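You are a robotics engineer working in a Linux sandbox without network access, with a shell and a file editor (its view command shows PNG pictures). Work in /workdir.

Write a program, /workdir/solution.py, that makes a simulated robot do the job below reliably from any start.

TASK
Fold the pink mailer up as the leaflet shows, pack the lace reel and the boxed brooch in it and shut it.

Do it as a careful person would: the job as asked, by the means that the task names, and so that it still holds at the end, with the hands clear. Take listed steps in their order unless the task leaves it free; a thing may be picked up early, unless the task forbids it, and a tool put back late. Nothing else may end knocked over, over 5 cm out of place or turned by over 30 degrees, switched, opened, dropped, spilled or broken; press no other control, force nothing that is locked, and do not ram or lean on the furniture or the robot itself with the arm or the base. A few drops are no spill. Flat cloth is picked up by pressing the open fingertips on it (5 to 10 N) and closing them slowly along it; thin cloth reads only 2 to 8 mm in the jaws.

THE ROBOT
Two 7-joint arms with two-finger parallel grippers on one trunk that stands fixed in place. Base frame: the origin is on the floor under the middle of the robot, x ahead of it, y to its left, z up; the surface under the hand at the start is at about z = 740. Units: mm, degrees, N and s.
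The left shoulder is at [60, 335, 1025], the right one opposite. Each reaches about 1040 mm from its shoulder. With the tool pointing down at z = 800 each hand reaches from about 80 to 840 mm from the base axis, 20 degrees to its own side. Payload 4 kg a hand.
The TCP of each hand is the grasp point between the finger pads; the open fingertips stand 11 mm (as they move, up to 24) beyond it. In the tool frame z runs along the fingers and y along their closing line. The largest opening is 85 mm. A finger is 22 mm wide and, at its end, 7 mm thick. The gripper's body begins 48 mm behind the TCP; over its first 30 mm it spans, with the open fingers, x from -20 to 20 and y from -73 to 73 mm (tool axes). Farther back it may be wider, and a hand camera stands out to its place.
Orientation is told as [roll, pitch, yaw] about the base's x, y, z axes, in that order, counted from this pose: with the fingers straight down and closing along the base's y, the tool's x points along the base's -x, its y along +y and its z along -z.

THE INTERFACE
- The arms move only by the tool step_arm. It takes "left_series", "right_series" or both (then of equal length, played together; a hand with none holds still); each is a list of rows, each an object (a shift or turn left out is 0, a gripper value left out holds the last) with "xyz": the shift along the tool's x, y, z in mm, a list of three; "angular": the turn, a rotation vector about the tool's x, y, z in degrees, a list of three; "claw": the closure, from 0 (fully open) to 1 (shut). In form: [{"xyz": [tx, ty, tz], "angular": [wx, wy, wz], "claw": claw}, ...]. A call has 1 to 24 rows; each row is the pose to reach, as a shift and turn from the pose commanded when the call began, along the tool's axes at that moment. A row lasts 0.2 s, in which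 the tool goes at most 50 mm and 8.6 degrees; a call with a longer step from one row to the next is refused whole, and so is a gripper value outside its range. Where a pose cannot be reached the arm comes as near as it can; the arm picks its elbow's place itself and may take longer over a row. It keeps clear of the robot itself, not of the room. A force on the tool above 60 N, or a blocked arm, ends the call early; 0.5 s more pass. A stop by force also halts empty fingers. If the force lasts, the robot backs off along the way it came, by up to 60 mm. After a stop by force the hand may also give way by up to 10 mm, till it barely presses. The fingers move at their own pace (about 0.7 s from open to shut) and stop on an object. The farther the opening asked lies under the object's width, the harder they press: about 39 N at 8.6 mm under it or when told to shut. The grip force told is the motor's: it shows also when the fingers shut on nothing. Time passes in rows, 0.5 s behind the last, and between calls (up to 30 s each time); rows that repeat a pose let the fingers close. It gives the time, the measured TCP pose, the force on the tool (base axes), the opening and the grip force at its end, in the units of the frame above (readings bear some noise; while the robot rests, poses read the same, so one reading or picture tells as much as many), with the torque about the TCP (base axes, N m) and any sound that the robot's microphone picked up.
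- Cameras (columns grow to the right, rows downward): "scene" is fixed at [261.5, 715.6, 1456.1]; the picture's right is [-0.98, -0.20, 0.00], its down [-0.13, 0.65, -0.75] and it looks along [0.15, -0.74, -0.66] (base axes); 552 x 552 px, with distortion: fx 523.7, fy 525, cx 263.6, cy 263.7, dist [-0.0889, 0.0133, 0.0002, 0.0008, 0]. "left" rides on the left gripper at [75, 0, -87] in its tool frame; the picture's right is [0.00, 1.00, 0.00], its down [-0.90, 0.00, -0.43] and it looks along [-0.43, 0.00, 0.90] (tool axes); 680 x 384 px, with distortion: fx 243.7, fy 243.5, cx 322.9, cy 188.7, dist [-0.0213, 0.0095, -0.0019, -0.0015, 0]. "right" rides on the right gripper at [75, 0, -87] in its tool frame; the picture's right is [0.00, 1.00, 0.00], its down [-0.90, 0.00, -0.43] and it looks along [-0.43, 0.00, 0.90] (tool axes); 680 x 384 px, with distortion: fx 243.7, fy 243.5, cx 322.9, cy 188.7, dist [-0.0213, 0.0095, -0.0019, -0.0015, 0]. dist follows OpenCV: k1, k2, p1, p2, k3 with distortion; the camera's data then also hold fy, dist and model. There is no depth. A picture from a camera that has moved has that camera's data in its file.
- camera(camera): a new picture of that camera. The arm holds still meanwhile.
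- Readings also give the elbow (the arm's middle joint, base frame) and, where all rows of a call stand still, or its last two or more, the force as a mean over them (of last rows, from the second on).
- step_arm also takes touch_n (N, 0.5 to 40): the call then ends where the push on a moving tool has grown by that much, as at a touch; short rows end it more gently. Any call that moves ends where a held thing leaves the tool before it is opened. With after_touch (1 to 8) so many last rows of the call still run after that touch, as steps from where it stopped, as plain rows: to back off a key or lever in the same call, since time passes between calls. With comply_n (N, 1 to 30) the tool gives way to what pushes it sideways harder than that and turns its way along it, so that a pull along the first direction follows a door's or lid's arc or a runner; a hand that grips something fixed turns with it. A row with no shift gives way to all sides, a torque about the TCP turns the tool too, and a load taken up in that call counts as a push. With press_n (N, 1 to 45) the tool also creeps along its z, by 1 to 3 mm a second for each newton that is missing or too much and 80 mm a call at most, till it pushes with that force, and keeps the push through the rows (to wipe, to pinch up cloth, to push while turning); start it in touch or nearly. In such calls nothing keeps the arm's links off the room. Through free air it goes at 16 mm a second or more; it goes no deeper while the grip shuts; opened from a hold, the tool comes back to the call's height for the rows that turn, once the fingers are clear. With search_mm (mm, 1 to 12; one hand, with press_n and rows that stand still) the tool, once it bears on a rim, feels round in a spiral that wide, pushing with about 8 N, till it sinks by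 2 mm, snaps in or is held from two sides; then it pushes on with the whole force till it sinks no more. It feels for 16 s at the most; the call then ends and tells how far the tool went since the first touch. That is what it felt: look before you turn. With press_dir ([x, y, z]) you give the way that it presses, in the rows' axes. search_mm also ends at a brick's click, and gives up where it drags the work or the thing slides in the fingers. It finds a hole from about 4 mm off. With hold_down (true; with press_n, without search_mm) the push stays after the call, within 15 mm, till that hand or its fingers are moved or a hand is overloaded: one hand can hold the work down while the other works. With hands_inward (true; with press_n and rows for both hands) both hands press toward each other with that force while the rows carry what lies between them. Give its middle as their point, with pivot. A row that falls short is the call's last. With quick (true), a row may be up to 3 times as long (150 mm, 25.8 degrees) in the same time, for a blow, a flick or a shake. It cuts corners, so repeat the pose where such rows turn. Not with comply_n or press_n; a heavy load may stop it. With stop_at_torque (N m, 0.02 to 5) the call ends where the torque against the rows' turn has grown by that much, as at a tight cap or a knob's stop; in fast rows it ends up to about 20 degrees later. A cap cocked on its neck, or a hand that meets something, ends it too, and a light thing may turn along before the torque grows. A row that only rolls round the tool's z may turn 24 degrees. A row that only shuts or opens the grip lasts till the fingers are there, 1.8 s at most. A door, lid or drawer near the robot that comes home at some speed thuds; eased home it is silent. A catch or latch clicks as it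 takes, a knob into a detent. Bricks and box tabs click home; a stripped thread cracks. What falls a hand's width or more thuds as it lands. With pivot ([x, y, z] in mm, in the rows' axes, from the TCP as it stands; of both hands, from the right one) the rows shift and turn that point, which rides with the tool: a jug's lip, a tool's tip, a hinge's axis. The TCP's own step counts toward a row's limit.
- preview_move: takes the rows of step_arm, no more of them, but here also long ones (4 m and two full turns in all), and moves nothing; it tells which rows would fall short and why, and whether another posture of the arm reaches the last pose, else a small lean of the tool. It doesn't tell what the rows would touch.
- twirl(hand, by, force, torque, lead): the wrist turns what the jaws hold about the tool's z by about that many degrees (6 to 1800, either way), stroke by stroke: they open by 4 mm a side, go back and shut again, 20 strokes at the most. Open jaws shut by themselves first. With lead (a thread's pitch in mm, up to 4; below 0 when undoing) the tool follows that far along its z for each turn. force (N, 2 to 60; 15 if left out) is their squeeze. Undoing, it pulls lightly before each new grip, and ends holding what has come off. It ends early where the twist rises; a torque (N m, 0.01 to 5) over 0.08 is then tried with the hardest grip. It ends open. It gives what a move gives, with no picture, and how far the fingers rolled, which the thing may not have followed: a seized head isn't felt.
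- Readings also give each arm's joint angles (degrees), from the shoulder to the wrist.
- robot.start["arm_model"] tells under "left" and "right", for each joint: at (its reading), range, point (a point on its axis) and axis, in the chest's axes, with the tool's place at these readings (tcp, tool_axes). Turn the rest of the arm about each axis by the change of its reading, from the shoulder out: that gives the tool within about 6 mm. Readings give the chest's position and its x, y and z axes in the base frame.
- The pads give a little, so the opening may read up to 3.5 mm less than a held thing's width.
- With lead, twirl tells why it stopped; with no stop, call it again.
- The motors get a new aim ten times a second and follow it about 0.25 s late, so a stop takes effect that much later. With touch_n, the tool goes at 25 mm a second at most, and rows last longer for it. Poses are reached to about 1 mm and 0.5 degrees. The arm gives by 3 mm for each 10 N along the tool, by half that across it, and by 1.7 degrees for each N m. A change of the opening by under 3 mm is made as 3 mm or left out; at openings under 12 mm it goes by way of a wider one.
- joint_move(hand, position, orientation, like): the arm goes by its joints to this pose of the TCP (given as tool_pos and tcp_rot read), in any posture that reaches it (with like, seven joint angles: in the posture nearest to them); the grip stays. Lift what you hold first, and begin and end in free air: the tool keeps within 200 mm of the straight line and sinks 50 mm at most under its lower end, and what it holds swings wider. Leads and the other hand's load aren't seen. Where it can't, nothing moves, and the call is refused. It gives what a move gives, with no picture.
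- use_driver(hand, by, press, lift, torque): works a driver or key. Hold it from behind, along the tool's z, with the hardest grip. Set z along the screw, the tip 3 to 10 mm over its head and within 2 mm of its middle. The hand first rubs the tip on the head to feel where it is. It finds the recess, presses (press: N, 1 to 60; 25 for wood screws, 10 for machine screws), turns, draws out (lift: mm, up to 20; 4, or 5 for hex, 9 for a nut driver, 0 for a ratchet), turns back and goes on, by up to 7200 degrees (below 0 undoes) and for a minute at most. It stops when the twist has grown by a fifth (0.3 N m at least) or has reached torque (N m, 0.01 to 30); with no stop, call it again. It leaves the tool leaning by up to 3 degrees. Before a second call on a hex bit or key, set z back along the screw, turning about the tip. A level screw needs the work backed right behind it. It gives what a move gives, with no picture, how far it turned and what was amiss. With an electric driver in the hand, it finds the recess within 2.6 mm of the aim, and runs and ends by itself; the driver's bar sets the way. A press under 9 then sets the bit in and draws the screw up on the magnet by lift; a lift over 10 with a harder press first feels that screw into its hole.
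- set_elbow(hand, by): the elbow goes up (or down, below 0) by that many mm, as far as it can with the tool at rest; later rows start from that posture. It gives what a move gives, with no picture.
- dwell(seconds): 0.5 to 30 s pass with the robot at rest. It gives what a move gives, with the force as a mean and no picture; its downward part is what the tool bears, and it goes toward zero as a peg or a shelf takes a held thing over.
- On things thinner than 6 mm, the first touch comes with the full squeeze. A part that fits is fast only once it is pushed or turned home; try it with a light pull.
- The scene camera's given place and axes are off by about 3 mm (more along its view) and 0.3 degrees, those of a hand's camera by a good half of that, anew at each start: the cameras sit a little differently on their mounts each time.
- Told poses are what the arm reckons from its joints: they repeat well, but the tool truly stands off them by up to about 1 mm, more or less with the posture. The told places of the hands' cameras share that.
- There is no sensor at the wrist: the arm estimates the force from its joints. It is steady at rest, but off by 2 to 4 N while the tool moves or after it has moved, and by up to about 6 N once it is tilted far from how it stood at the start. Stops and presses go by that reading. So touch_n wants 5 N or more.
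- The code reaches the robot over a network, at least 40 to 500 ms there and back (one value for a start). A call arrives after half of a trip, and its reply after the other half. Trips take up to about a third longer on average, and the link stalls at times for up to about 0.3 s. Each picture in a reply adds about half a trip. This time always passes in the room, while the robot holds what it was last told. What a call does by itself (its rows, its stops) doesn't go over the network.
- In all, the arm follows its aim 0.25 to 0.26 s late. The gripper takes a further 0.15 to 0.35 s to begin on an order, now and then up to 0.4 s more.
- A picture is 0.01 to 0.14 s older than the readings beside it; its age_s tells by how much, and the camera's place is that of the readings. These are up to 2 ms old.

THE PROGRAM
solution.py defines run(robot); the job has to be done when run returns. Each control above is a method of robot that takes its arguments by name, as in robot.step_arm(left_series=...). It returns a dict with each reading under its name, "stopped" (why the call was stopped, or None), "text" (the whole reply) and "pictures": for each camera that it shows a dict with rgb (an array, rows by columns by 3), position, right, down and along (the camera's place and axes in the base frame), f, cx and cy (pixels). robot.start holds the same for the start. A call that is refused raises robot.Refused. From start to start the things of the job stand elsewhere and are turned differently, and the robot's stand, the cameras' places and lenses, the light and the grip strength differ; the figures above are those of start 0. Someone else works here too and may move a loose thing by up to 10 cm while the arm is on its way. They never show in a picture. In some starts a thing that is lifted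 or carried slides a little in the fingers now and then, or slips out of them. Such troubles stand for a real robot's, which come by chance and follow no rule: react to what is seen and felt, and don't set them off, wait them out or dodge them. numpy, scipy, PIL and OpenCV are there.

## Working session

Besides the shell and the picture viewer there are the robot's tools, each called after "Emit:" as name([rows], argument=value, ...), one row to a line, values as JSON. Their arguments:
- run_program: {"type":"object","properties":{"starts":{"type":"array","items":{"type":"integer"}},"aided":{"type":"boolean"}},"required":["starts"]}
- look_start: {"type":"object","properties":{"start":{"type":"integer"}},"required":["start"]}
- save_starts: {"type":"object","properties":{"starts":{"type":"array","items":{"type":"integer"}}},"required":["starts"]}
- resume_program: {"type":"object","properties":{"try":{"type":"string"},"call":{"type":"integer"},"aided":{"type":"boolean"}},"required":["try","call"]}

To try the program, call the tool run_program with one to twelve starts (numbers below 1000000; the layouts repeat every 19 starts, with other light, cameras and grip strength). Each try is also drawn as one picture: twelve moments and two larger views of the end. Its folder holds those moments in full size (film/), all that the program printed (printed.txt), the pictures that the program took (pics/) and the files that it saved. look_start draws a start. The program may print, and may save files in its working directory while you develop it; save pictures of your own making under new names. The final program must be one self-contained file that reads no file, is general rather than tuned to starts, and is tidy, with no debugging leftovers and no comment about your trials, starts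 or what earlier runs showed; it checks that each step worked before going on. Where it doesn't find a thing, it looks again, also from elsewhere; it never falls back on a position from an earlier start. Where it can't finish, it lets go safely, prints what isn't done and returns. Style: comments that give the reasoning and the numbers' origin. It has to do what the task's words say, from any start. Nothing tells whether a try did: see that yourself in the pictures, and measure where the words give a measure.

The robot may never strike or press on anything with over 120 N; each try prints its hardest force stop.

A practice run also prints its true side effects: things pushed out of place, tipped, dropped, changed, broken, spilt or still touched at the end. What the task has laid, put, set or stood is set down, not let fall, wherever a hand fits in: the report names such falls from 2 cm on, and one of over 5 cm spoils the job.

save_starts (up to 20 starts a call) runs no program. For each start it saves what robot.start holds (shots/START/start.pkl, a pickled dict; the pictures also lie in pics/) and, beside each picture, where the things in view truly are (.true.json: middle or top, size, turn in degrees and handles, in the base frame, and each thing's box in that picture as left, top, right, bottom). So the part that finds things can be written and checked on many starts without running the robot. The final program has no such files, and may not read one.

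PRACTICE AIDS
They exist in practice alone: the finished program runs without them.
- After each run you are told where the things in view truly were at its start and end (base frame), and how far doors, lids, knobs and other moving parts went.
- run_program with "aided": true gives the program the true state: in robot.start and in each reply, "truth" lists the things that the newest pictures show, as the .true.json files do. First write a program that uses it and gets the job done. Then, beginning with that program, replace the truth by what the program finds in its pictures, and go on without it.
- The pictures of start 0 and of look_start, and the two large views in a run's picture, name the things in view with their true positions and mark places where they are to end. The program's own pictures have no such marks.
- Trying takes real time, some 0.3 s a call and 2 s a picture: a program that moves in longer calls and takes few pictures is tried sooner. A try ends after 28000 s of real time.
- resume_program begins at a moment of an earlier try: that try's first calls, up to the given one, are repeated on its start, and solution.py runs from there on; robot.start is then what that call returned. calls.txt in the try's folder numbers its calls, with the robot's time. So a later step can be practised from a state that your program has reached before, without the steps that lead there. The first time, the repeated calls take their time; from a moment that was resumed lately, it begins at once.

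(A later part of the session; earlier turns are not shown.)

Emit:
run_program(starts=[33,35,28,19], aided=true)

```text
start 33: the program ran to its end; ended at 313 s after 164 calls; force stops 0; side effects: none; picture: runs/062_start33/film.png
truly, at the start (base frame, mm): pink mailer middle [547.0, -11.0, 741.0], turned -58.0 degrees; lace reel middle [544.0, 324.0, 749.0], turned 21.0 degrees; pink mailer inside top [550.0, -9.0, 743.0], turned -58.0 degrees; boxed brooch middle [564.0, -288.0, 749.0], turned 7.0 degrees; pink mailer right front ear middle [531.0, -142.0, 741.0], turned to -0.0 degrees (shut 90.0, open 0.0); pink mailer right wall top middle [625.0, -139.0, 741.0], turned to -0.0 degrees (shut 90.0, open 0.0); pink mailer right inner wall middle [643.0, -168.0, 741.0], turned to -0.0 degrees (shut 90.0, open 0.0); pink mailer right outer wall middle [607.0, -109.0, 741.0], turned to -0.0 degrees (shut 90.0, open 0.0); pink mailer left inner wall middle [451.0, 145.0, 741.0], turned to -0.0 degrees (shut 90.0, open 0.0); pink mailer front wall middle [477.0, -55.0, 741.0], turned to 0.0 degrees (shut 90.0, open 0.0); pink mailer left wall top middle [468.0, 116.0, 741.0], turned to -0.0 degrees (shut 90.0, open 0.0); pink mailer left outer wall middle [487.0, 87.0, 741.0], turned to -0.0 degrees (shut 90.0, open 0.0); pink mailer left front ear middle [424.0, 33.0, 741.0], turned to -0.0 degrees (shut 90.0, open 0.0); pink mailer left back ear middle [563.0, 119.0, 741.0], turned to 0.0 degrees (shut 90.0, open 0.0); pink mailer right back ear middle [670.0, -56.0, 741.0], turned to 0.0 degrees (shut 90.0, open 0.0); pink mailer left lid wing middle [637.0, 156.0, 741.0], turned to 0.0 degrees (shut 90.0, open 0.0)
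truly, at the end (base frame, mm): pink mailer left wall top middle [504.0, 96.0, 804.0], turned to 94.8 degrees (shut 90.0, open 0.0); pink mailer right wall top middle [499.0, -65.0, 804.0], turned to 94.5 degrees (shut 90.0, open 0.0); pink mailer left outer wall middle [504.0, 99.0, 773.0], turned to 89.6 degrees (shut 90.0, open 0.0); pink mailer right outer wall middle [499.0, -68.0, 773.0], turned to 89.6 degrees (shut 90.0, open 0.0); pink mailer left lid wing middle [505.0, 82.0, 780.0], turned to 103.3 degrees (shut 90.0, open 0.0); pink mailer right lid wing middle [501.0, -55.0, 779.0], turned to 93.7 degrees (shut 90.0, open 0.0); pink mailer right inner wall middle [499.0, -61.0, 773.0], turned to 84.8 degrees (shut 90.0, open 0.0); pink mailer lid middle [502.0, 16.0, 802.0], turned to 91.5 degrees (shut 90.0, open 0.0); pink mailer front wall middle [450.0, 17.0, 773.0], turned to 89.2 degrees (shut 90.0, open 0.0); pink mailer tuck flap middle [453.0, 17.0, 772.0], turned to 88.1 degrees (shut 90.0, open 0.0); pink mailer back wall middle [552.0, 14.0, 773.0], turned to 91.2 degrees (shut 90.0, open 0.0)
truly, parts that move: pink mailer right front ear turns from 90 (shut) to 0 (open) degrees: -0 at the start, -76 to 167.9 on the way, 89.4 at the end; pink mailer right wall top turns from 90 (shut) to 0 (open) degrees: -0 at the start, -0.3 to 99.5 on the way, 94.5 at the end; pink mailer right inner wall turns from 90 (shut) to 0 (open) degrees: -0 at the start, -0 to 109.3 on the way, 84.8 at the end; pink mailer right outer wall turns from 90 (shut) to 0 (open) degrees: -0 at the start, -0 to 90.4 on the way, 89.6 at the end; pink mailer left inner wall turns from 90 (shut) to 0 (open) degrees: -0 at the start, -0 to 110.3 on the way, 84.6 at the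 end; pink mailer front wall turns from 90 (shut) to 0 (open) degrees: 0 at the start, 0 to 160.5 on the way, 89.2 at the end; pink mailer left wall top turns from 90 (shut) to 0 (open) degrees: -0 at the start, -0 to 99.1 on the way, 94.8 at the end; pink mailer left outer wall turns from 90 (shut) to 0 (open) degrees: -0 at the start, -0 to 90.4 on the way, 89.6 at the end

start 35: the program ran to its end; ended at 236 s after 96 calls; force stops 0; side effects: mailer back is still touched; mailer right back ear is still touched; picture: runs/062_start35/film.png
truly, at the start (base frame, mm): pink mailer middle [348.0, 75.0, 741.0], turned -99.0 degrees; lace reel middle [335.0, 386.0, 749.0], turned -137.0 degrees; pink mailer inside top [352.0, 74.0, 743.0], turned -99.0 degrees; boxed brooch middle [368.0, -290.0, 749.0], turned 22.0 degrees; pink mailer left back ear middle [444.0, 164.0, 741.0], turned to 0.0 degrees (shut 90.0, open 0.0); pink mailer left inner wall middle [375.0, 257.0, 741.0], turned to -0.0 degrees (shut 90.0, open 0.0); pink mailer left wall top middle [370.0, 223.0, 741.0], turned to -0.0 degrees (shut 90.0, open 0.0); pink mailer left lid wing middle [525.0, 144.0, 741.0], turned to 0.0 degrees (shut 90.0, open 0.0); pink mailer left outer wall middle [365.0, 189.0, 741.0], turned to -0.0 degrees (shut 90.0, open 0.0); pink mailer right back ear middle [413.0, -39.0, 741.0], turned to 0.0 degrees (shut 90.0, open 0.0); pink mailer right lid wing middle [496.0, -44.0, 741.0], turned to 0.0 degrees (shut 90.0, open 0.0); pink mailer right inner wall middle [321.0, -107.0, 741.0], turned to -0.0 degrees (shut 90.0, open 0.0); pink mailer right wall top middle [326.0, -73.0, 741.0], turned to -0.0 degrees (shut 90.0, open 0.0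); pink mailer right outer wall middle [331.0, -39.0, 741.0], turned to -0.0 degrees (shut 90.0, open 0.0); pink mailer back wall middle [430.0, 63.0, 741.0], turned to -0.0 degrees (shut 90.0, open 0.0); pink mailer lid middle [511.0, 50.0, 741.0], turned to -0.0 degrees (shut 90.0, open 0.0)
truly, at the end (base frame, mm): pink mailer middle [432.0, 29.0, 742.0], turned -89.0 degrees; lace reel middle [335.0, 386.0, 749.0], turned -137.0 degrees; pink mailer inside top [436.0, 29.0, 743.0], turned -89.0 degrees; boxed brooch middle [368.0, -290.0, 749.0], turned 22.0 degrees; pink mailer right back ear middle [485.0, -72.0, 771.0], turned to 1.2 degrees (shut 90.0, open 0.0); pink mailer left inner wall middle [431.0, 123.0, 809.0], turned to 70.1 degrees (shut 90.0, open 0.0); pink mailer right outer wall middle [434.0, -86.0, 742.0], turned to 0.8 degrees (shut 90.0, open 0.0); pink mailer left lid wing middle [481.0, 125.0, 854.0], turned to 0.3 degrees (shut 90.0, open 0.0); pink mailer left wall top middle [430.0, 152.0, 795.0], turned to 37.3 degrees (shut 90.0, open 0.0); pink mailer right wall top middle [435.0, -121.0, 743.0], turned to 1.1 degrees (shut 90.0, open 0.0); pink mailer left front ear middle [403.0, 110.0, 771.0], turned to 87.7 degrees (shut 90.0, open 0.0); pink mailer back wall middle [484.0, 30.0, 773.0], turned to 90.4 degrees (shut 90.0, open 0.0); pink mailer right lid wing middle [484.0, -65.0, 854.0], turned to 0.1 degrees (shut 90.0, open 0.0); pink mailer left outer wall middle [431.0, 132.0, 766.0], turned to 51.8 degrees (shut 90.0, open 0.0); pink mailer left back ear middle [460.0, 110.0, 771.0], turned to 89.7 degrees (shut 90.0, open 0.0); pink mailer lid middle [483.0, 30.0, 854.0], turned to 0.5 degrees (shut 90.0, open 0.0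)
truly, parts that move: pink mailer left back ear turns from 90 (shut) to 0 (open) degrees: 0 at the start, 0 to 165.2 on the way, 89.7 at the end; pink mailer left inner wall turns from 90 (shut) to 0 (open) degrees: -0 at the start, -0 to 120.2 on the way, 70.1 at the end; pink mailer left wall top turns from 90 (shut) to 0 (open) degrees: -0 at the start, -0 to 68.8 on the way, 37.3 at the end; pink mailer left lid wing turns from 90 (shut) to 0 (open) degrees: 0 at the start, 0 to 0.4 on the way, 0.3 at the end; pink mailer left outer wall turns from 90 (shut) to 0 (open) degrees: -0 at the start, -0 to 90.4 on the way, 51.8 at the end; pink mailer right back ear turns from 90 (shut) to 0 (open) degrees: 0 at the start, 0 to 5.2 on the way, 1.2 at the end; pink mailer right lid wing turns from 90 (shut) to 0 (open) degrees: 0 at the start, 0 to 0.1 on the way, 0.1 at the end; pink mailer right inner wall turns from 90 (shut) to 0 (open) degrees: -0 at the start, -0 to 1.5 on the way, 1.1 at the end
FAILED first_roll

start 28: the program ran to its end; ended at 322 s after 177 calls; force stops 0; side effects: none; picture: runs/062_start28/film.png
truly, at the start (base frame, mm): pink mailer middle [370.0, -172.0, 741.0], turned -86.0 degrees; lace reel middle [332.0, 230.0, 749.0], turned -20.0 degrees; pink mailer inside top [374.0, -171.0, 743.0], turned -86.0 degrees; boxed brooch middle [375.0, -456.0, 749.0], turned -81.0 degrees; cream t-shirt middle [643.0, -741.0, 772.0], its own corners (two of the hem, then the upper outer ends) [[564.0, -745.0, 741.0], [636.0, -737.0, 741.0], [692.0, -839.0, 741.0], [588.0, -664.0, 741.0]], the middle of its top edge [727.0, -763.0, 745.0], 21% lying open; pink mailer left lid wing middle [527.0, -65.0, 741.0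], turned to 0.0 degrees (shut 90.0, open 0.0); pink mailer left back ear middle [444.0, -63.0, 741.0], turned to 0.0 degrees (shut 90.0, open 0.0); pink mailer right inner wall middle [383.0, -355.0, 741.0], turned to -0.0 degrees (shut 90.0, open 0.0); mailer leaflet middle [793.0, -55.0, 873.0], turned -96.0 degrees; pink mailer lid middle [534.0, -160.0, 741.0], turned to -0.0 degrees (shut 90.0, open 0.0); pink mailer tuck flap middle [612.0, -154.0, 741.0], turned to -0.0 degrees (shut 90.0, open 0.0); pink mailer back wall middle [453.0, -166.0, 741.0], turned to -0.0 degrees (shut 90.0, open 0.0); pink mailer right wall top middle [381.0, -321.0, 741.0], turned to -0.0 degrees (shut 90.0, open 0.0); pink mailer left outer wall middle [362.0, -57.0, 741.0], turned to -0.0 degrees (shut 90.0, open 0.0); pink mailer left wall top middle [360.0, -22.0, 741.0], turned to -0.0 degrees (shut 90.0, open 0.0); pink mailer left inner wall middle [357.0, 12.0, 741.0], turned to -0.0 degrees (shut 90.0, open 0.0)
truly, at the end (base frame, mm): pink mailer right wall top middle [431.0, -147.0, 804.0], turned to 94.1 degrees (shut 90.0, open 0.0); pink mailer left wall top middle [434.0, 13.0, 804.0], turned to 94.7 degrees (shut 90.0, open 0.0); pink mailer right outer wall middle [431.0, -151.0, 773.0], turned to 89.6 degrees (shut 90.0, open 0.0); pink mailer left outer wall middle [434.0, 16.0, 773.0], turned to 89.6 degrees (shut 90.0, open 0.0); pink mailer right lid wing middle [433.0, -137.0, 779.0], turned to 95.6 degrees (shut 90.0, open 0.0); pink mailer right inner wall middle [432.0, -143.0, 773.0], turned to 85.3 degrees (shut 90.0, open 0.0); pink mailer left lid wing middle [435.0, 0.0, 780.0], turned to 103.3 degrees (shut 90.0, open 0.0); pink mailer lid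 middle [433.0, -67.0, 802.0], turned to 91.5 degrees (shut 90.0, open 0.0); pink mailer front wall middle [381.0, -66.0, 773.0], turned to 89.2 degrees (shut 90.0, open 0.0); pink mailer tuck flap middle [384.0, -66.0, 772.0], turned to 88.1 degrees (shut 90.0, open 0.0); pink mailer back wall middle [483.0, -68.0, 773.0], turned to 91.2 degrees (shut 90.0, open 0.0)
truly, parts that move: pink mailer left lid wing turns from 90 (shut) to 0 (open) degrees: 0 at the start, 0 to 172 on the way, 103.3 at the end; pink mailer left back ear turns from 90 (shut) to 0 (open) degrees: 0 at the start, -1 to 159.3 on the way, 89.5 at the end; pink mailer right inner wall turns from 90 (shut) to 0 (open) degrees: -0 at the start, -0 to 110.1 on the way, 85.3 at the end; pink mailer lid turns from 90 (shut) to 0 (open) degrees: -0 at the start, -0 to 91.5 on the way, 91.5 at the end; pink mailer tuck flap turns from 90 (shut) to 0 (open) degrees: -0 at the start, -0 to 110.5 on the way, 88.1 at the end; pink mailer back wall turns from 90 (shut) to 0 (open) degrees: -0 at the start, -0 to 91.2 on the way, 91.2 at the end; pink mailer right wall top turns from 90 (shut) to 0 (open) degrees: -0 at the start, -0 to 98.9 on the way, 94.1 at the end; pink mailer left outer wall turns from 90 (shut) to 0 (open) degrees: -0 at the start, -0 to 90.4 on the way, 89.6 at the end

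start 19: the program ran to its end; ended at 343 s after 173 calls; force stops 0; side effects: none; picture: runs/062_start19/film.png
truly, at the start (base frame, mm): pink mailer middle [376.0, -24.0, 741.0], turned -91.0 degrees; lace reel middle [366.0, 316.0, 749.0], turned -76.0 degrees; pink mailer inside top [380.0, -24.0, 743.0], turned -91.0 degrees; boxed brooch middle [427.0, -339.0, 749.0], turned 124.0 degrees; pink mailer right lid wing middle [538.0, -122.0, 741.0], turned to 0.0 degrees (shut 90.0, open 0.0); pink mailer right inner wall middle [373.0, -208.0, 741.0], turned to -0.0 degrees (shut 90.0, open 0.0); pink mailer right back ear middle [455.0, -128.0, 741.0], turned to 0.0 degrees (shut 90.0, open 0.0); pink mailer right wall top middle [373.0, -174.0, 741.0], turned to -0.0 degrees (shut 90.0, open 0.0); pink mailer left back ear middle [459.0, 77.0, 741.0], turned to 0.0 degrees (shut 90.0, open 0.0); pink mailer left wall top middle [378.0, 126.0, 741.0], turned to -0.0 degrees (shut 90.0, open 0.0); pink mailer left outer wall middle [378.0, 91.0, 741.0], turned to -0.0 degrees (shut 90.0, open 0.0); pink mailer right outer wall middle [374.0, -139.0, 741.0], turned to -0.0 degrees (shut 90.0, open 0.0); pink mailer left inner wall middle [379.0, 160.0, 741.0], turned to -0.0 degrees (shut 90.0, open 0.0); pink mailer left lid wing middle [542.0, 68.0, 741.0], turned to 0.0 degrees (shut 90.0, open 0.0); pink mailer back wall middle [459.0, -26.0, 741.0], turned to -0.0 degrees (shut 90.0, open 0.0); pink mailer left front ear middle [296.0, 80.0, 741.0], turned to -0.0 degrees (shut 90.0, open 0.0)
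truly, at the end (base frame, mm): pink mailer left wall top middle [433.0, 88.0, 804.0], turned to 94.8 degrees (shut 90.0, open 0.0); pink mailer right wall top middle [432.0, -73.0, 804.0], turned to 93.7 degrees (shut 90.0, open 0.0); pink mailer left outer wall middle [433.0, 91.0, 773.0], turned to 89.6 degrees (shut 90.0, open 0.0); pink mailer right outer wall middle [432.0, -76.0, 773.0], turned to 89.6 degrees (shut 90.0, open 0.0); pink mailer right lid wing middle [434.0, -63.0, 779.0], turned to 94.2 degrees (shut 90.0, open 0.0); pink mailer left lid wing middle [434.0, 74.0, 780.0], turned to 103.3 degrees (shut 90.0, open 0.0); pink mailer right inner wall middle [432.0, -69.0, 773.0], turned to 85.6 degrees (shut 90.0, open 0.0); pink mailer lid middle [433.0, 8.0, 802.0], turned to 91.5 degrees (shut 90.0, open 0.0); pink mailer front wall middle [381.0, 8.0, 773.0], turned to 89.2 degrees (shut 90.0, open 0.0); pink mailer tuck flap middle [384.0, 8.0, 772.0], turned to 88.1 degrees (shut 90.0, open 0.0); pink mailer back wall middle [483.0, 7.0, 773.0], turned to 91.2 degrees (shut 90.0, open 0.0)
truly, parts that move: pink mailer right lid wing turns from 90 (shut) to 0 (open) degrees: 0 at the start, -0.5 to 168.8 on the way, 94.2 at the end; pink mailer right inner wall turns from 90 (shut) to 0 (open) degrees: -0 at the start, -0 to 110.3 on the way, 85.6 at the end; pink mailer right back ear turns from 90 (shut) to 0 (open) degrees: 0 at the start, 0 to 162.6 on the way, 89.5 at the end; pink mailer right wall top turns from 90 (shut) to 0 (open) degrees: -0 at the start, -0 to 98.9 on the way, 93.7 at the end; pink mailer left back ear turns from 90 (shut) to 0 (open) degrees: 0 at the start, -0.6 to 159.4 on the way, 89.5 at the end; pink mailer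 left wall top turns from 90 (shut) to 0 (open) degrees: -0 at the start, -0 to 99.3 on the way, 94.8 at the end; pink mailer left outer wall turns from 90 (shut) to 0 (open) degrees: -0 at the start, -0 to 90.4 on the way, 89.6 at the end; pink mailer right outer wall turns from 90 (shut) to 0 (open) degrees: -0 at the start, -0 to 90.4 on the way, 89.6 at the end
```

```bash
cd /workdir; dev/S 062
```

```text
# 062_start19
  sights -0,-1,-0/376 -1,-0,1/178 -1,0,-0/156 -0,-1,-0/183 -2,-2,-0/128 -1,0,-0/139 0,-1,0/190 1,-1,0/194 -1,-1,-0/219
  15 t49 crease_back:814 l F0,0,1 e1 g0 r F2,-2,0 e1 g0 TEXT the left forearm leant on something, up to 6 N
  23 t65 fold_front:838 l F-2,0,-1 e1 g0 r F2,-2,0 e1 g0 TEXT the left forearm leant on something, up to 14 N
  grip z26.1 G26
  !! pack_brooch did not work
  !! pack_brooch did not work
  158 t315 swing:1252 l F1,-4,8 e2 g6 r F-3,0,-2 e1 g0 [437 -3 0 t0] bw=91 l=62 tf=109
      lace reel true [22. 23. 12.] -136.0 0 
      boxed brooch true [-12. -35.  12.] 179.0 0 
  ALL DONE bw=91 fw=89 l=92 lbe=90 lfe=89 liw=84 llw=103 low=90 lwt=95 rbe=90 rfe=89 riw=86 rlw=94 row=90 rwt=94 tf=88
# 062_start28
  sights -0,0,0/385 -1,0,-0/195 -2,1,0/138 -1,-0,0/198 -2,-2,-1/142 0,0,0/150 -0,0,0/208 -0,0,1/223 -2,0,0/204
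  grip z28.2 G26
  !! pack_reel did not work
  !! pack_reel did not work
  162 t297 swing:1252 l F6,-4,6 e4 g6 r F-2,0,-1 e1 g0 [438 -91 0 t0] l=62 tf=108
      lace reel true [18.6 24.3 12. ] -46.0 180 
      boxed brooch true [ -9.4 -35.2  12. ] -91.0 0 
  ALL DONE bw=91 fw=89 l=92 lbe=90 lfe=89 liw=85 llw=103 low=90 lwt=95 rbe=90 rfe=89 riw=85 rlw=96 row=90 rwt=94 tf=88
# 062_start33
  sights -1,1,-0/359 -0,1,0/179 -2,-1,0/143 -1,-0,-0/169 -3,4,0/125 -2,1,0/149 -2,1,-0/207 -1,0,-0/212 -1,0,0/184
  grip z24.0 G24
  149 t287 swing:1252 l F1,1,4 e2 g6 r F-2,1,2 e1 g0 [504 8 -1 t0] l=63 tf=111
      lace reel true [20.1 26.7 12. ] 21.0 0 
      boxed brooch true [ -9.8 -33.4  12. ] -1.0 0 
  ALL DONE bw=91 fw=89 l=92 lbe=90 lfe=89 liw=85 llw=103 low=90 lwt=95 rbe=90 rfe=89 riw=85 rlw=94 row=90 rwt=94 tf=88
# 062_start35
  sights 3,-2,-0/245 2,-0,0/201 2,-2,1/113 1,-1,-0/157
  15 t48 crease_back:814 l F-3,1,1 e2 g0 r F1,0,0 e0 g0 TEXT the right forearm leant on something, up to 4 N
  23 t65 fold_front:838 l F1,1,0 e0 g0 r F-1,1,0 e1 g0 TEXT the right forearm leant on something, up to 15 N
  grip z27.7 G16
  !! first_roll did not work
  !! first_roll did not work
  !! first_roll did not work
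  !! first_roll did not work
    File "solution.py", line 1456, in run
      else: raise Failed(name)
  <run_path>.Failed: first_roll
```

```bash
cd /workdir; ls; ls runs | tail -8; wc -l src/*.py; cat dev/S; cat dev/L
```

```text
dev
pics
runs
shots
solution.py
src
start0
v
060_start8
060_start9
061_start3
061_start4
062_start19
062_start28
062_start33
062_start35
  181 src/p1_geom.py
  290 src/p2_vision.py
  138 src/p3_arms.py
  173 src/p4_job.py
  263 src/p5_fold.py
  260 src/p6_pack.py
   66 src/p7_run.py
 1371 total
#!/usr/bin/env python3
import sys,glob,re
for d in sorted(glob.glob('/workdir/runs/%s*'%sys.argv[1])):
    try: L=open(d+'/log.txt').read().splitlines()
    except Exception: continue
    print('#',d.split('/')[-1]); errs=[]; out=[]
    for i,l in enumerate(L):
        l=l.rstrip()
        m=re.match(r' +sight \[(.*?)\].* n(\d+)',l)
        if m: errs.append('%s/%s'%(','.join('%.0f'%float(x) for x in m.group(1).split()),m.group(2))); continue
        F=[max(abs(int(v)) for v in f) for f in re.findall(r'F(-?\d+),(-?\d+),(-?\d+)',l)]
        if l.startswith('== shut_lid') : out+=[x.split('seen')[0] for x in L[i+1:i+3] if 'true' in x]
        if l.startswith('== hold_back_wall'): out.append('grip '+' '.join(re.findall(r'z[\d.]+ G\d+',''.join(L[i:i+4]))))
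        if re.search(r'^!!|STOP (?!.*held thing)|TEXT|ELBOW|Error|Failed|ALL DONE|swing:.*l=6[0-3]|tuck_shows True|line \d+',l) or (F and max(F)>36) or ('take_posture' in l and int(l.split()[0])>6): out.append(l[:190])
    print('  sights',' '.join(errs)); print('\n'.join('  '+o for o in out))
#!/bin/bash
# L [run prefix] [first line]
d=$(ls -d /workdir/runs/${1}* | tail -1); echo $d; sed '/^  File/d;/^    [~^]/d' $d/log.txt | grep -v "^== " | cut -c1-190 | tail -n +${2:-1}
```

```bash
cd /workdir; cat src/p1_geom.py src/p3_arms.py
```

```text
import contextlib
import re

import cv2
import numpy as np
from scipy.spatial.transform import Rotation

# ---------------------------------------------------------------------------------------------
# Geometry. Units are mm, degrees, N and s. A side s is +1 for the left and -1 for the right.
# ---------------------------------------------------------------------------------------------

LEFT, RIGHT = 1, -1
HAND = {LEFT: 'left', RIGHT: 'right'}
TABLE_Z = 740.0
DOWN = np.diag([-1.0, 1.0, -1.0])  # the tool's axes with the fingers straight down
TIP = 24.0                         # the shut fingertips stand this far beyond the TCP
# Corners of the shut fingertips from their middle: 22 x 14 at the end, 22 x 26 from 6 mm back.
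TIP_CORNERS = np.array([(i * 11, j * y, z) for i in (1, -1) for j in (1, -1)
                        for y, z in ((7, 0), (13, -6))], float)


def vec(*a):
    return np.array(a, float)


def sin(a):
    return np.sin(np.radians(a))


def cos(a):
    return np.cos(np.radians(a))


def wrap(a, period=360.0):
    return (a + period / 2) % period - period / 2


def rx(a):
    return np.array([[1, 0, 0], [0, cos(a), -sin(a)], [0, sin(a), cos(a)]])


def ry(a):
    return np.array([[cos(a), 0, sin(a)], [0, 1, 0], [-sin(a), 0, cos(a)]])


def rz(a):
    return np.array([[cos(a), -sin(a), 0], [sin(a), cos(a), 0], [0, 0, 1]])


def leaning(a):
    """The way along a panel that leans this far from upright toward the robot."""
    return vec(-sin(a), 0, cos(a))


def from_side(s, rise, roll=0, swing=0):
    """Tool axes of a hand that comes from its own side and points `rise` below the level.

    With roll 0 the camera is on top and the jaws close along x; with roll 90 the camera is
    toward the robot. A swing above 0 turns the fingers toward the robot.
    """
    axes = rz(swing) @ rx(-rise) @ ry(-roll) @ np.array([[0, 1, 0], [0, 0, 1], [1, 0, 0.0]])
    mirror = np.diag([1.0, -1.0, 1.0])
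    return axes if s == RIGHT else mirror @ axes @ mirror


def tip_reach(gap):
    """How far the fingertips stand beyond the TCP: they swing on links, 24 mm shut to 11 open."""
    return TIP - 30.3 * (0.997 - np.sqrt(1 - ((gap / 2 + 4.5) / 57.15) ** 2))


def wrist_room(s, waypoint):
    """Distance of the wrist's centre (309.5 mm behind the TCP) from the shoulder. The elbow's
    range keeps it between 243 and 735 mm."""
    return np.linalg.norm(waypoint[0] - 309.5 * waypoint[1][:, 2] - vec(60, s * 335, 1025))


class Frame:
    """A place on the table with a heading. The mailer's has its origin under the middle of the
    base panel and its x toward the lid."""

    def __init__(self, x, y, yaw):
        self.x, self.y, self.yaw = float(x), float(y), float(yaw)
        self.origin, self.axes = vec(x, y, TABLE_Z), rz(yaw)

    def point(self, p):
        return self.origin + np.asarray(p, float) @ self.axes.T

    def local(self, p):
        return (np.asarray(p, float) - self.origin) @ self.axes

    def tip(self, p, axes, gap=0, at=(0, 0, TIP)):
        """Waypoint (TCP, tool axes, opening) that puts the tool's point `at` on this frame's p."""
        axes = self.axes @ axes
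        return self.point(p) - axes @ vec(*at), axes, gap

    def touch(self, p, normal, axes, off=0.0):
        """Waypoint with the shut fingertips' middle abreast of p, and their nearest corner `off`
        in front of the plane through p with this normal."""
        normal = vec(*normal)
        return self.tip(vec(*p) + normal * (off + np.max(-(TIP_CORNERS @ axes.T) @ normal)), axes)

    def shifted(self, x, y, yaw=0):
        return Frame(*self.point((x, y, 0))[:2], self.yaw + yaw)

    def offset(self, other):
        """Distance and difference of heading to another frame."""
        return np.hypot(self.x - other.x, self.y - other.y), abs(wrap(self.yaw - other.yaw))


# ---------------------------------------------------------------------------------------------
# The mailer's pattern, measured on rectified pictures of the flat blank.
# ---------------------------------------------------------------------------------------------

CARD = 2.8        # thickness; the creases lie at half of it
END_X = 51.6      # creases of the front and the back wall
SIDE_Y = 83.2     # creases of the side walls
EAR_Y = 79.8      # creases of the ears
WING_Y = 72.0     # creases of the lid's wings
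LID = 99.4        # from the lid's crease to the tuck flap's
HINGE = np.array([52.0, 0, 63.2])  # the lid's crease once the back wall stands


def make_pattern():
    """name -> (parent, point on the crease, crease axis, outline on the flat blank)."""
    def strip(x0, x1, y):
        return [(x0, -y), (x1, -y), (x1, y), (x0, y)]

    ear = [(54.5, EAR_Y), (112, EAR_Y), (111, 103.5), (96.5, 128), (58.5, 128), (54.5, 124)]
    wing = [(116.5, WING_Y), (121, 90), (131, 105), (143, 117), (157, 127), (187, 127), (206, WING_Y)]
    tuck = [(214.2, 69), (255, 69), (266, 64), (270.4, 53)]
    pattern = {
        'base': (None, None, None, strip(-END_X, END_X, SIDE_Y)),
        'front': ('base', (-END_X, 0), (0, 1), strip(-113.5, -END_X, EAR_Y)),
        'back': ('base', (END_X, 0), (0, -1), strip(END_X, 114.8, EAR_Y)),
        'lid': ('back', (114.8, 0), (0, -1), strip(114.8, 214.2, WING_Y)),
        'tuck': ('lid', (214.2, 0), (0, -1), tuck + [(x, -y) for x, y in tuck[::-1]]),
    }
    for s in HAND:
        for name, parent, crease, outline in (
                ('back ear', 'back', EAR_Y, ear),
                ('front ear', 'front', EAR_Y, [(-x, y) for x, y in ear]),
                ('wing', 'lid', WING_Y, wing),
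                ('outer', 'base', SIDE_Y, [(-53, SIDE_Y), (53, SIDE_Y), (53, 146.3), (-53, 146.3)]),
                ('top', ('outer', s), 146.3, [(-49, 146.3), (49, 146.3), (49, 153), (-49, 153)]),
                ('inner', ('top', s), 153, [(-48.5, 153), (48.5, 153), (46, 214.5), (-46, 214.5)])):
            pattern[name, s] = (parent, (0, s * crease), (s, 0), [(x, s * y) for x, y in outline])
    return pattern


PATTERN = make_pattern()


def fold(angles):
    """name -> (rotation, shift) from the flat blank to the mailer's frame at these crease angles."""
    placed = {'base': (np.eye(3), vec(0, 0, CARD / 2))}
    for name, (parent, point, axis, _) in PATTERN.items():
        if parent is not None:
            turn, shift = placed[parent]
            angle = angles.get(name, 0.0)
            bend, point = rx(axis[0] * angle) @ ry(axis[1] * angle), vec(*point, 0)
            placed[name] = (turn @ bend, shift + turn @ (point - bend @ point))
    return placed


def along_outline(outline, step):
    """Points round a polygon, about `step` apart, corners included."""
    corners = np.array(outline, float)
    return np.vstack([np.linspace(a, b, int(np.linalg.norm(b - a) / step) + 1, endpoint=False)
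                      for a, b in zip(corners, np.roll(corners, -1, 0))])


# The rims of both faces of each panel, which is all that a silhouette can be made of.
RIMS = [(name, np.c_[points, np.full(len(points), z)])
        for name, points in ((n, along_outline(p[3], 4.0)) for n, p in PATTERN.items())
        for z in (CARD / 2, -CARD / 2)]


def rim_points(frame, angles):
    placed = fold(angles)
    return frame.point(np.vstack([p @ placed[n][0].T + placed[n][1] for n, p in RIMS]))


# ---------------------------------------------------------------------------------------------
# Arms
# ---------------------------------------------------------------------------------------------

class Failed(Exception):
    """A step didn't work and can't be put right."""


class Slipped(Exception):
    """The thing being carried has left the jaws."""


class Arms:
    """Moves by absolute waypoints (TCP, tool axes, opening); a None in one keeps the last value."""

    def __init__(self, robot):
        self.robot, self.now = robot, robot.start
        self.aim = {s: self.pose(s) for s in HAND}  # the commanded poses, which rows count from
        self.strained = set()  # hands whose commanded pose is only estimated, after a push
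        self.mounts = {s: np.zeros(6) for s in HAND}
        self.clicks = 0

    def pose(self, s):
        turn = Rotation.from_euler('xyz', self.now[HAND[s] + '_tcp_rot'], degrees=True)
        return vec(*self.now[HAND[s] + '_tool_pos']), turn.as_matrix() @ DOWN

    def force(self, s):
        return vec(*self.now[HAND[s] + '_force'])

    def gap(self, s):
        return self.now[HAND[s] + '_finger_gap']

    def squeeze(self, s):
        return self.now[HAND[s] + '_finger_force']

    def joints(self, s):
        return self.now[HAND[s] + '_joint angles']

    def load(self, s):
        return np.linalg.norm(self.force(s))

    def miss(self, s):
        return np.linalg.norm(self.pose(s)[0] - self.aim[s][0])

    def settle(self, s):
        """In free air, and after a stop, the measured pose is the commanded one."""
        self.aim[s] = self.pose(s)
        self.strained.discard(s)

    def note(self, reply):
        self.now = reply
        self.clicks += str(reply.get('heard', '')).count('click')

    def view(self, s):
        return View(self.robot.camera(camera=HAND[s])['pictures'][HAND[s]], self.mounts[s])

    def wait(self, seconds):
        self.note(self.robot.dwell(seconds=seconds))

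    def grip(self, s, gap):
        """In a call of its own, so that the fingers are there before the arm goes on."""
        self.move({s: [(None, None, gap)] * 2})

    def release(self, s, gap):
        """Open, and end a push, so that the hand doesn't dive when it comes free."""
        self.move({s: [(*self.pose(s), gap)] * 3})

    def press(self, s, newtons, rows=3, hold=True, turn=np.eye(3)):
        """Bear straight down; with hold the push stays while the other hand works."""
        position, axes = self.aim[s]
        self.play({s: [(position, turn @ axes, None)] * rows}, press_n=newtons, hold_down=hold,
                  press_dir=(axes.T @ vec(0, 0, -1)).tolist())
        self.settle(s)
        self.strained.add(s)
        if hold:  # the arm gives 3 mm for 10 N
            self.aim[s] = self.aim[s][0] - 0.3 * self.force(s) * (0.5, 0.5, 1), turn @ axes

    def move(self, paths, mm=45, deg=8.4, **options):
        """Play each hand's waypoints together, leg by leg, at most mm and deg to a row of 0.2 s.
        Returns False if a touch ended the move."""
        rows = {s: [] for s in paths}
        last = dict(self.aim)
        for k in range(max(map(len, paths.values()))):
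            legs, count = {}, 1
            for s, path in paths.items():
                position, axes, gap = path[min(k, len(path) - 1)]
                position = last[s][0] if position is None else position
                axes = last[s][1] if axes is None else axes
                shift, turn = position - last[s][0], Rotation.from_matrix(last[s][1].T @ axes).as_rotvec()
                legs[s], last[s] = (*last[s], shift, turn, gap), (position, axes)
                size = max(np.linalg.norm(shift) / mm, np.degrees(np.linalg.norm(turn)) / deg)
                count = max(count, int(np.ceil(size - 1e-6)))
            for s, (position, axes, shift, turn, gap) in legs.items():
                rows[s] += [(position + f * shift, axes @ Rotation.from_rotvec(f * turn).as_matrix(), gap)
                            for f in np.arange(1, count + 1) / count]
        return self.play(rows, **options)

    def play(self, rows, carrying=False, **options):
        for first in range(0, max(map(len, rows.values())), 24):
            series = {}
            for s, path in rows.items():
                origin, start = self.aim[s]
                series[HAND[s] + '_series'] = [
                    {'xyz': ((position - origin) @ start).tolist(),
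                     'angular': Rotation.from_matrix(start.T @ axes).as_rotvec(degrees=True).tolist(),
                     **({} if gap is None else {'claw': float(np.clip(1 - gap / 85, 0, 1))})}
                    for position, axes, gap in path[first:first + 24]]
                self.aim[s] = path[first:first + 24][-1][:2]
            self.note(self.robot.step_arm(**series, **options))
            stopped = self.now['stopped'] or ''
            short = re.search(r'out of reach.*?row (\d+).*?short by ([\d.]+) mm', self.now['text'])
            for s in rows:
                if stopped or short or (s in self.strained and self.load(s) < 6):
                    self.settle(s)
            if 'held thing' in stopped and carrying:
                raise Slipped
            # The rest still has to be played if only a flap has passed between the jaws, or if a
            # joint's stop has kept a hand a few mm from one row.
            if 'held thing' in stopped or (short and not stopped and float(short.group(2)) < 12):
                row = re.search(r'row (\d+)', stopped) or short
                first += int(row.group(1)) - bool(stopped) if row else 0
                return self.move({s: path[first:] for s, path in rows.items()}, carrying=carrying, **options)
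            if stopped and 'touch_n' in options:
                return False
            if stopped or short:
                raise Failed(stopped or 'a hand cannot reach its place')
            if 'press_n' not in options and any(self.load(s) < 6 and self.miss(s) > 25 for s in rows):
                raise Failed('a hand did not get where it was sent')
        return True

    def take_posture(self, s, waypoint, joints):
        position, axes, _ = waypoint
        turn = Rotation.from_matrix(axes @ DOWN.T).as_euler('xyz', degrees=True)
        self.note(self.robot.joint_move(hand=HAND[s], position=position.tolist(),
                                        orientation=turn.tolist(), like=list(joints)))
        self.settle(s)
```

```bash
cd /workdir; cat src/p4_job.py
```

```text
# ---------------------------------------------------------------------------------------------
# The job
#
# A crease gives at about 0.16 N m and springs back to 0.52 (at once) or 0.59 (held for a few
# seconds) of the angle that it was bent to; friction lets it rest up to 14 degrees below that.
# So flaps that have to stay square by themselves are bent to 160 or 170 degrees. The mailer weighs
# next to nothing: one hand always holds it down while the other folds.
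# ---------------------------------------------------------------------------------------------

UP = (0, 0, 1)
# Joint angles for a hand from above and from the side: the elbow is up and a little inward, and the
# wrist is bent backward. Bent forward, the last joint's stop would force the elbow out to the wall.
POSTURE_ABOVE = (44, 26, 41, 85, 162, -93, 0)
POSTURE_SIDE = (5, 46, 40, 115, 108, -84, -13)
PIVOT = 45         # x of the centre of the smallest circle round the blank (radius 235)
OVERHANG_X = 84    # base's middle behind the table's edge: the front wall overhangs by 30 mm
ROOM = (258, 705)  # wanted range of wrist_room
SURVEY = ((400, 200), (520, 330), (340, 300), (560, 150))  # x and y of the posts to search from
ITEM_NAME = {'round': 'lace reel', 'square': 'boxed brooch'}
# Where the things are set down in the box. The wings hang down to |y| = 60, and the jaws round the
# brooch need room beside the reel, so they hold it in front of its middle. Both sink inward by 3 mm.
SLOT = {'round': (20, 29), 'square': (-10, 35)}
GRIP_X = {'round': 0, 'square': -11}
# The open hand's outermost points from the TCP: fingertips, links, camera and the block behind it.
HAND_CORNERS = np.array([(0, y * s, z) for s in HAND for y, z in ((50, 10), (73, -25), (73, -60))]
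                        + [(70, 0, -85), (102, 0, -100), (-55, 0, -100)], float)


class Job:
    def __init__(self, robot):
        self.arms = Arms(robot)
        self.start_views = [View(picture) for picture in robot.start['pictures'].values()]
        self.frame = None      # the mailer's place
        self.angles = {}       # its creases, as last seen or expected
        self.edge = None       # the table's near edge
        self.items = {}        # shape -> Frame
        self.lifter = RIGHT    # the hand that lifts the front edge; the other one holds
        self.closer = LEFT     # the hand that swings the lid

    # -- Looking --------------------------------------------------------------------------------

    def sight(self, sides, free=None):
        """Update the mailer's place and the free creases from these hands' cameras."""
        seen = Sighting([self.arms.view(s) for s in sides], self.frame, self.angles, free)
        if seen.support < 40:
            raise Failed('the mailer is not seen where it should be')
        self.frame, self.angles = seen.frame, seen.angles
        return seen

    def sight_creases(self, s, free):
        """Update only the creases, where the mailer is held and too little of it shows to place it by."""
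        self.angles = Sighting([self.arms.view(s)], self.frame, self.angles, free, sway=1.5).angles
        return self.angles

    def survey(self):
        """Find the blank, the table's edge and the two things."""
        arms = self.arms
        views, blank = list(self.start_views), None
        for x, y in SURVEY:
            # Pitched back, the cameras look almost straight down and see the edge too.
            posts = {s: (vec(x, s * y, 1030), ry(18) @ DOWN, 85) for s in HAND}
            flipped = [s for s in HAND if arms.joints(s)[5] > 0]
            arms.move({s: [(vec(x, arms.pose(s)[0][1], 1030), None, 85) if s in flipped else posts[s]] for s in HAND})
            for s in flipped:
                arms.take_posture(s, posts[s], POSTURE_ABOVE)
            above = [arms.view(s) for s in HAND]
            views += above
            blank = find_blank(above) or find_blank(views)
            self.edge = find_table_edge(above) if self.edge is None else self.edge
            self.items = {**self.items, **find_items(above)}
            if len(self.items) < 2:
                self.items = {**find_items(self.start_views), **self.items}
            if blank and self.edge is not None and len(self.items) == 2:
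                self.frame = Sighting(above, blank, {}).frame
                return True
        raise Failed('the blank, the table edge, the reel or the brooch was not found')

    # -- Bringing the blank to the table's edge ---------------------------------------------------

    @staticmethod
    def corner(frame, sx, sy, clearance, z):
        """Waypoint with the upright fingertips in the notch between an ear and a side wall."""
        axes = frame.axes.T @ DOWN
        half = (TIP_CORNERS[::2] @ axes.T).max(0)
        return frame.tip((sx * (53 + half[0] + clearance), sy * (128 + half[1] + clearance), z), axes)

    def plan_stroke(self, goal):
        """(corners by side, frames to pass) of the stroke that turns the blank nearest to the goal.

        Two fingers in opposite notches cage the blank. It is first slid to where it can turn
        clear of the things and with both fingers over the table, and then turned."""
        yaw = wrap(self.frame.yaw - goal.yaw)
        # The blank's circle and half a thing's diagonal make 275 mm.
        places = [place for place in (Frame(np.polyval(self.edge, goal.y) + 160, goal.y + y, goal.yaw) for y in (0, 35, -35))
                  if place.y == goal.y or all(place.offset(item)[0] > 275 for item in self.items.values())]

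        def between(a, b):
            count = int(max(a.offset(b)[0] / 22, a.offset(b)[1] / 6)) + 1
            return [Frame(a.x + f * (b.x - a.x), a.y + f * (b.y - a.y), a.yaw + f * wrap(b.yaw - a.yaw))
                    .shifted(-PIVOT, 0) for f in np.arange(1, count + 1) / count]

        def possible(corners, frames):
            for frame in frames:
                at = {s: self.corner(frame, *corners[s], 1.5, 0) for s in HAND}
                if at[LEFT][0][1] - at[RIGHT][0][1] < 70 or not all(  # the arms must not cross
                        ROOM[0] < wrist_room(s, at[s]) < ROOM[1]
                        and at[s][0][0] > np.polyval(self.edge, at[s][0][1]) + 8 for s in HAND):
                    return False
            return True

        start = self.frame.shifted(PIVOT, 0)
        for left in np.linspace(0, yaw, int(abs(yaw) / 3) + 2)[:-1]:
            for place in places:
                via = place.shifted(0, 0, yaw) if abs(yaw) > 12 else start
                end = place.shifted(0, 0, left) if left else goal.shifted(PIVOT, 0)
                frames = between(start, via) + between(via, end)
                for sx, sy in ((-self.lifter, 1), (self.lifter, 1), (1, -1), (-1, -1)):
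                    corners = {LEFT: (sx, sy), RIGHT: (-sx, -sy)}
                    if possible(corners, [self.frame] + frames):
                        return corners, frames
        raise Failed('the hands cannot reach round the blank')

    def sight_blank(self):
        """Look at the flat blank with both cameras, and search for it if it has been moved."""
        views = {s: self.arms.view(s) for s in HAND}
        both = list(views.values())
        guesses = [self.frame] + [frame for frame in [find_blank(both)] if frame]
        seen = max((Sighting(both, frame, {}) for frame in guesses), key=lambda seen: seen.support)
        if seen.support < 150:
            self.survey()
        else:
            self.frame = seen.frame
        return views

    def place_blank(self):
        """Slide the blank between the two things, with its front wall over the table's edge:
        card this thin can't be got hold of on the bare top."""
        arms = self.arms
        ys = np.arange(-200, 201, 2.0)
        room = np.min([np.abs(ys - item.y) for item in self.items.values()], 0)
        y = ys[np.argmax(np.minimum(room, 320) - 0.2 * np.abs(ys))]
        self.lifter = RIGHT if y > 0 else LEFT  # the far hand, which has room for its wrist
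        # The blank trails the fingers by about 5 mm.
        goal = Frame(np.polyval(self.edge, y) + OVERHANG_X, y, -np.degrees(np.arctan(self.edge[0])))
        for _ in range(8):
            corners, frames = self.plan_stroke(goal.shifted(-3, 0))
            before = self.frame
            arms.move({s: [self.corner(before, *corners[s], 9, 110)] for s in HAND})
            self.sight_blank()
            if self.frame.offset(before)[0] > 15 or self.frame.offset(before)[1] > 6:
                continue
            corners, frames = self.plan_stroke(goal.shifted(-3, 0))
            stops = [(self.frame, 9, 60), (self.frame, 9, 8), (self.frame, 9, -0.5), (self.frame, 5, -0.5),
                     (self.frame, 1.5, -0.5), *[(frame, 1.5, -0.5) for frame in frames],
                     (frames[-1], 1.5, -0.5), (frames[-1], 9, 0), (frames[-1], 9, 30), (frames[-1], 9, 120)]
            arms.move({s: [self.corner(f, *corners[s], clearance, z) for f, clearance, z in stops] for s in HAND})
            self.frame = frames[-1]
            views = self.sight_blank()
            x, y, _ = goal.local(self.frame.origin)
            if abs(x) < 8 and abs(y) < 15 and self.frame.offset(goal)[1] < 5:
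                return self.calibrate_cameras(views)
        raise Failed('the blank could not be brought to the table edge')

    def calibrate_cameras(self, views):
        """The folds need the mailer's place to about 1.5 mm; a camera's mount alone is off by more."""
        arms = self.arms
        arms.move({s: [self.frame.tip((20, s * 170, 130), from_side(s, 50))] for s in HAND})
        mounts, frame, support = calibrate({s: [views[s], arms.view(s)] for s in HAND}, self.frame)
        if support < 400:
            raise Failed('the blank is not seen well enough')
        arms.mounts, self.frame = mounts, frame
        return True
```

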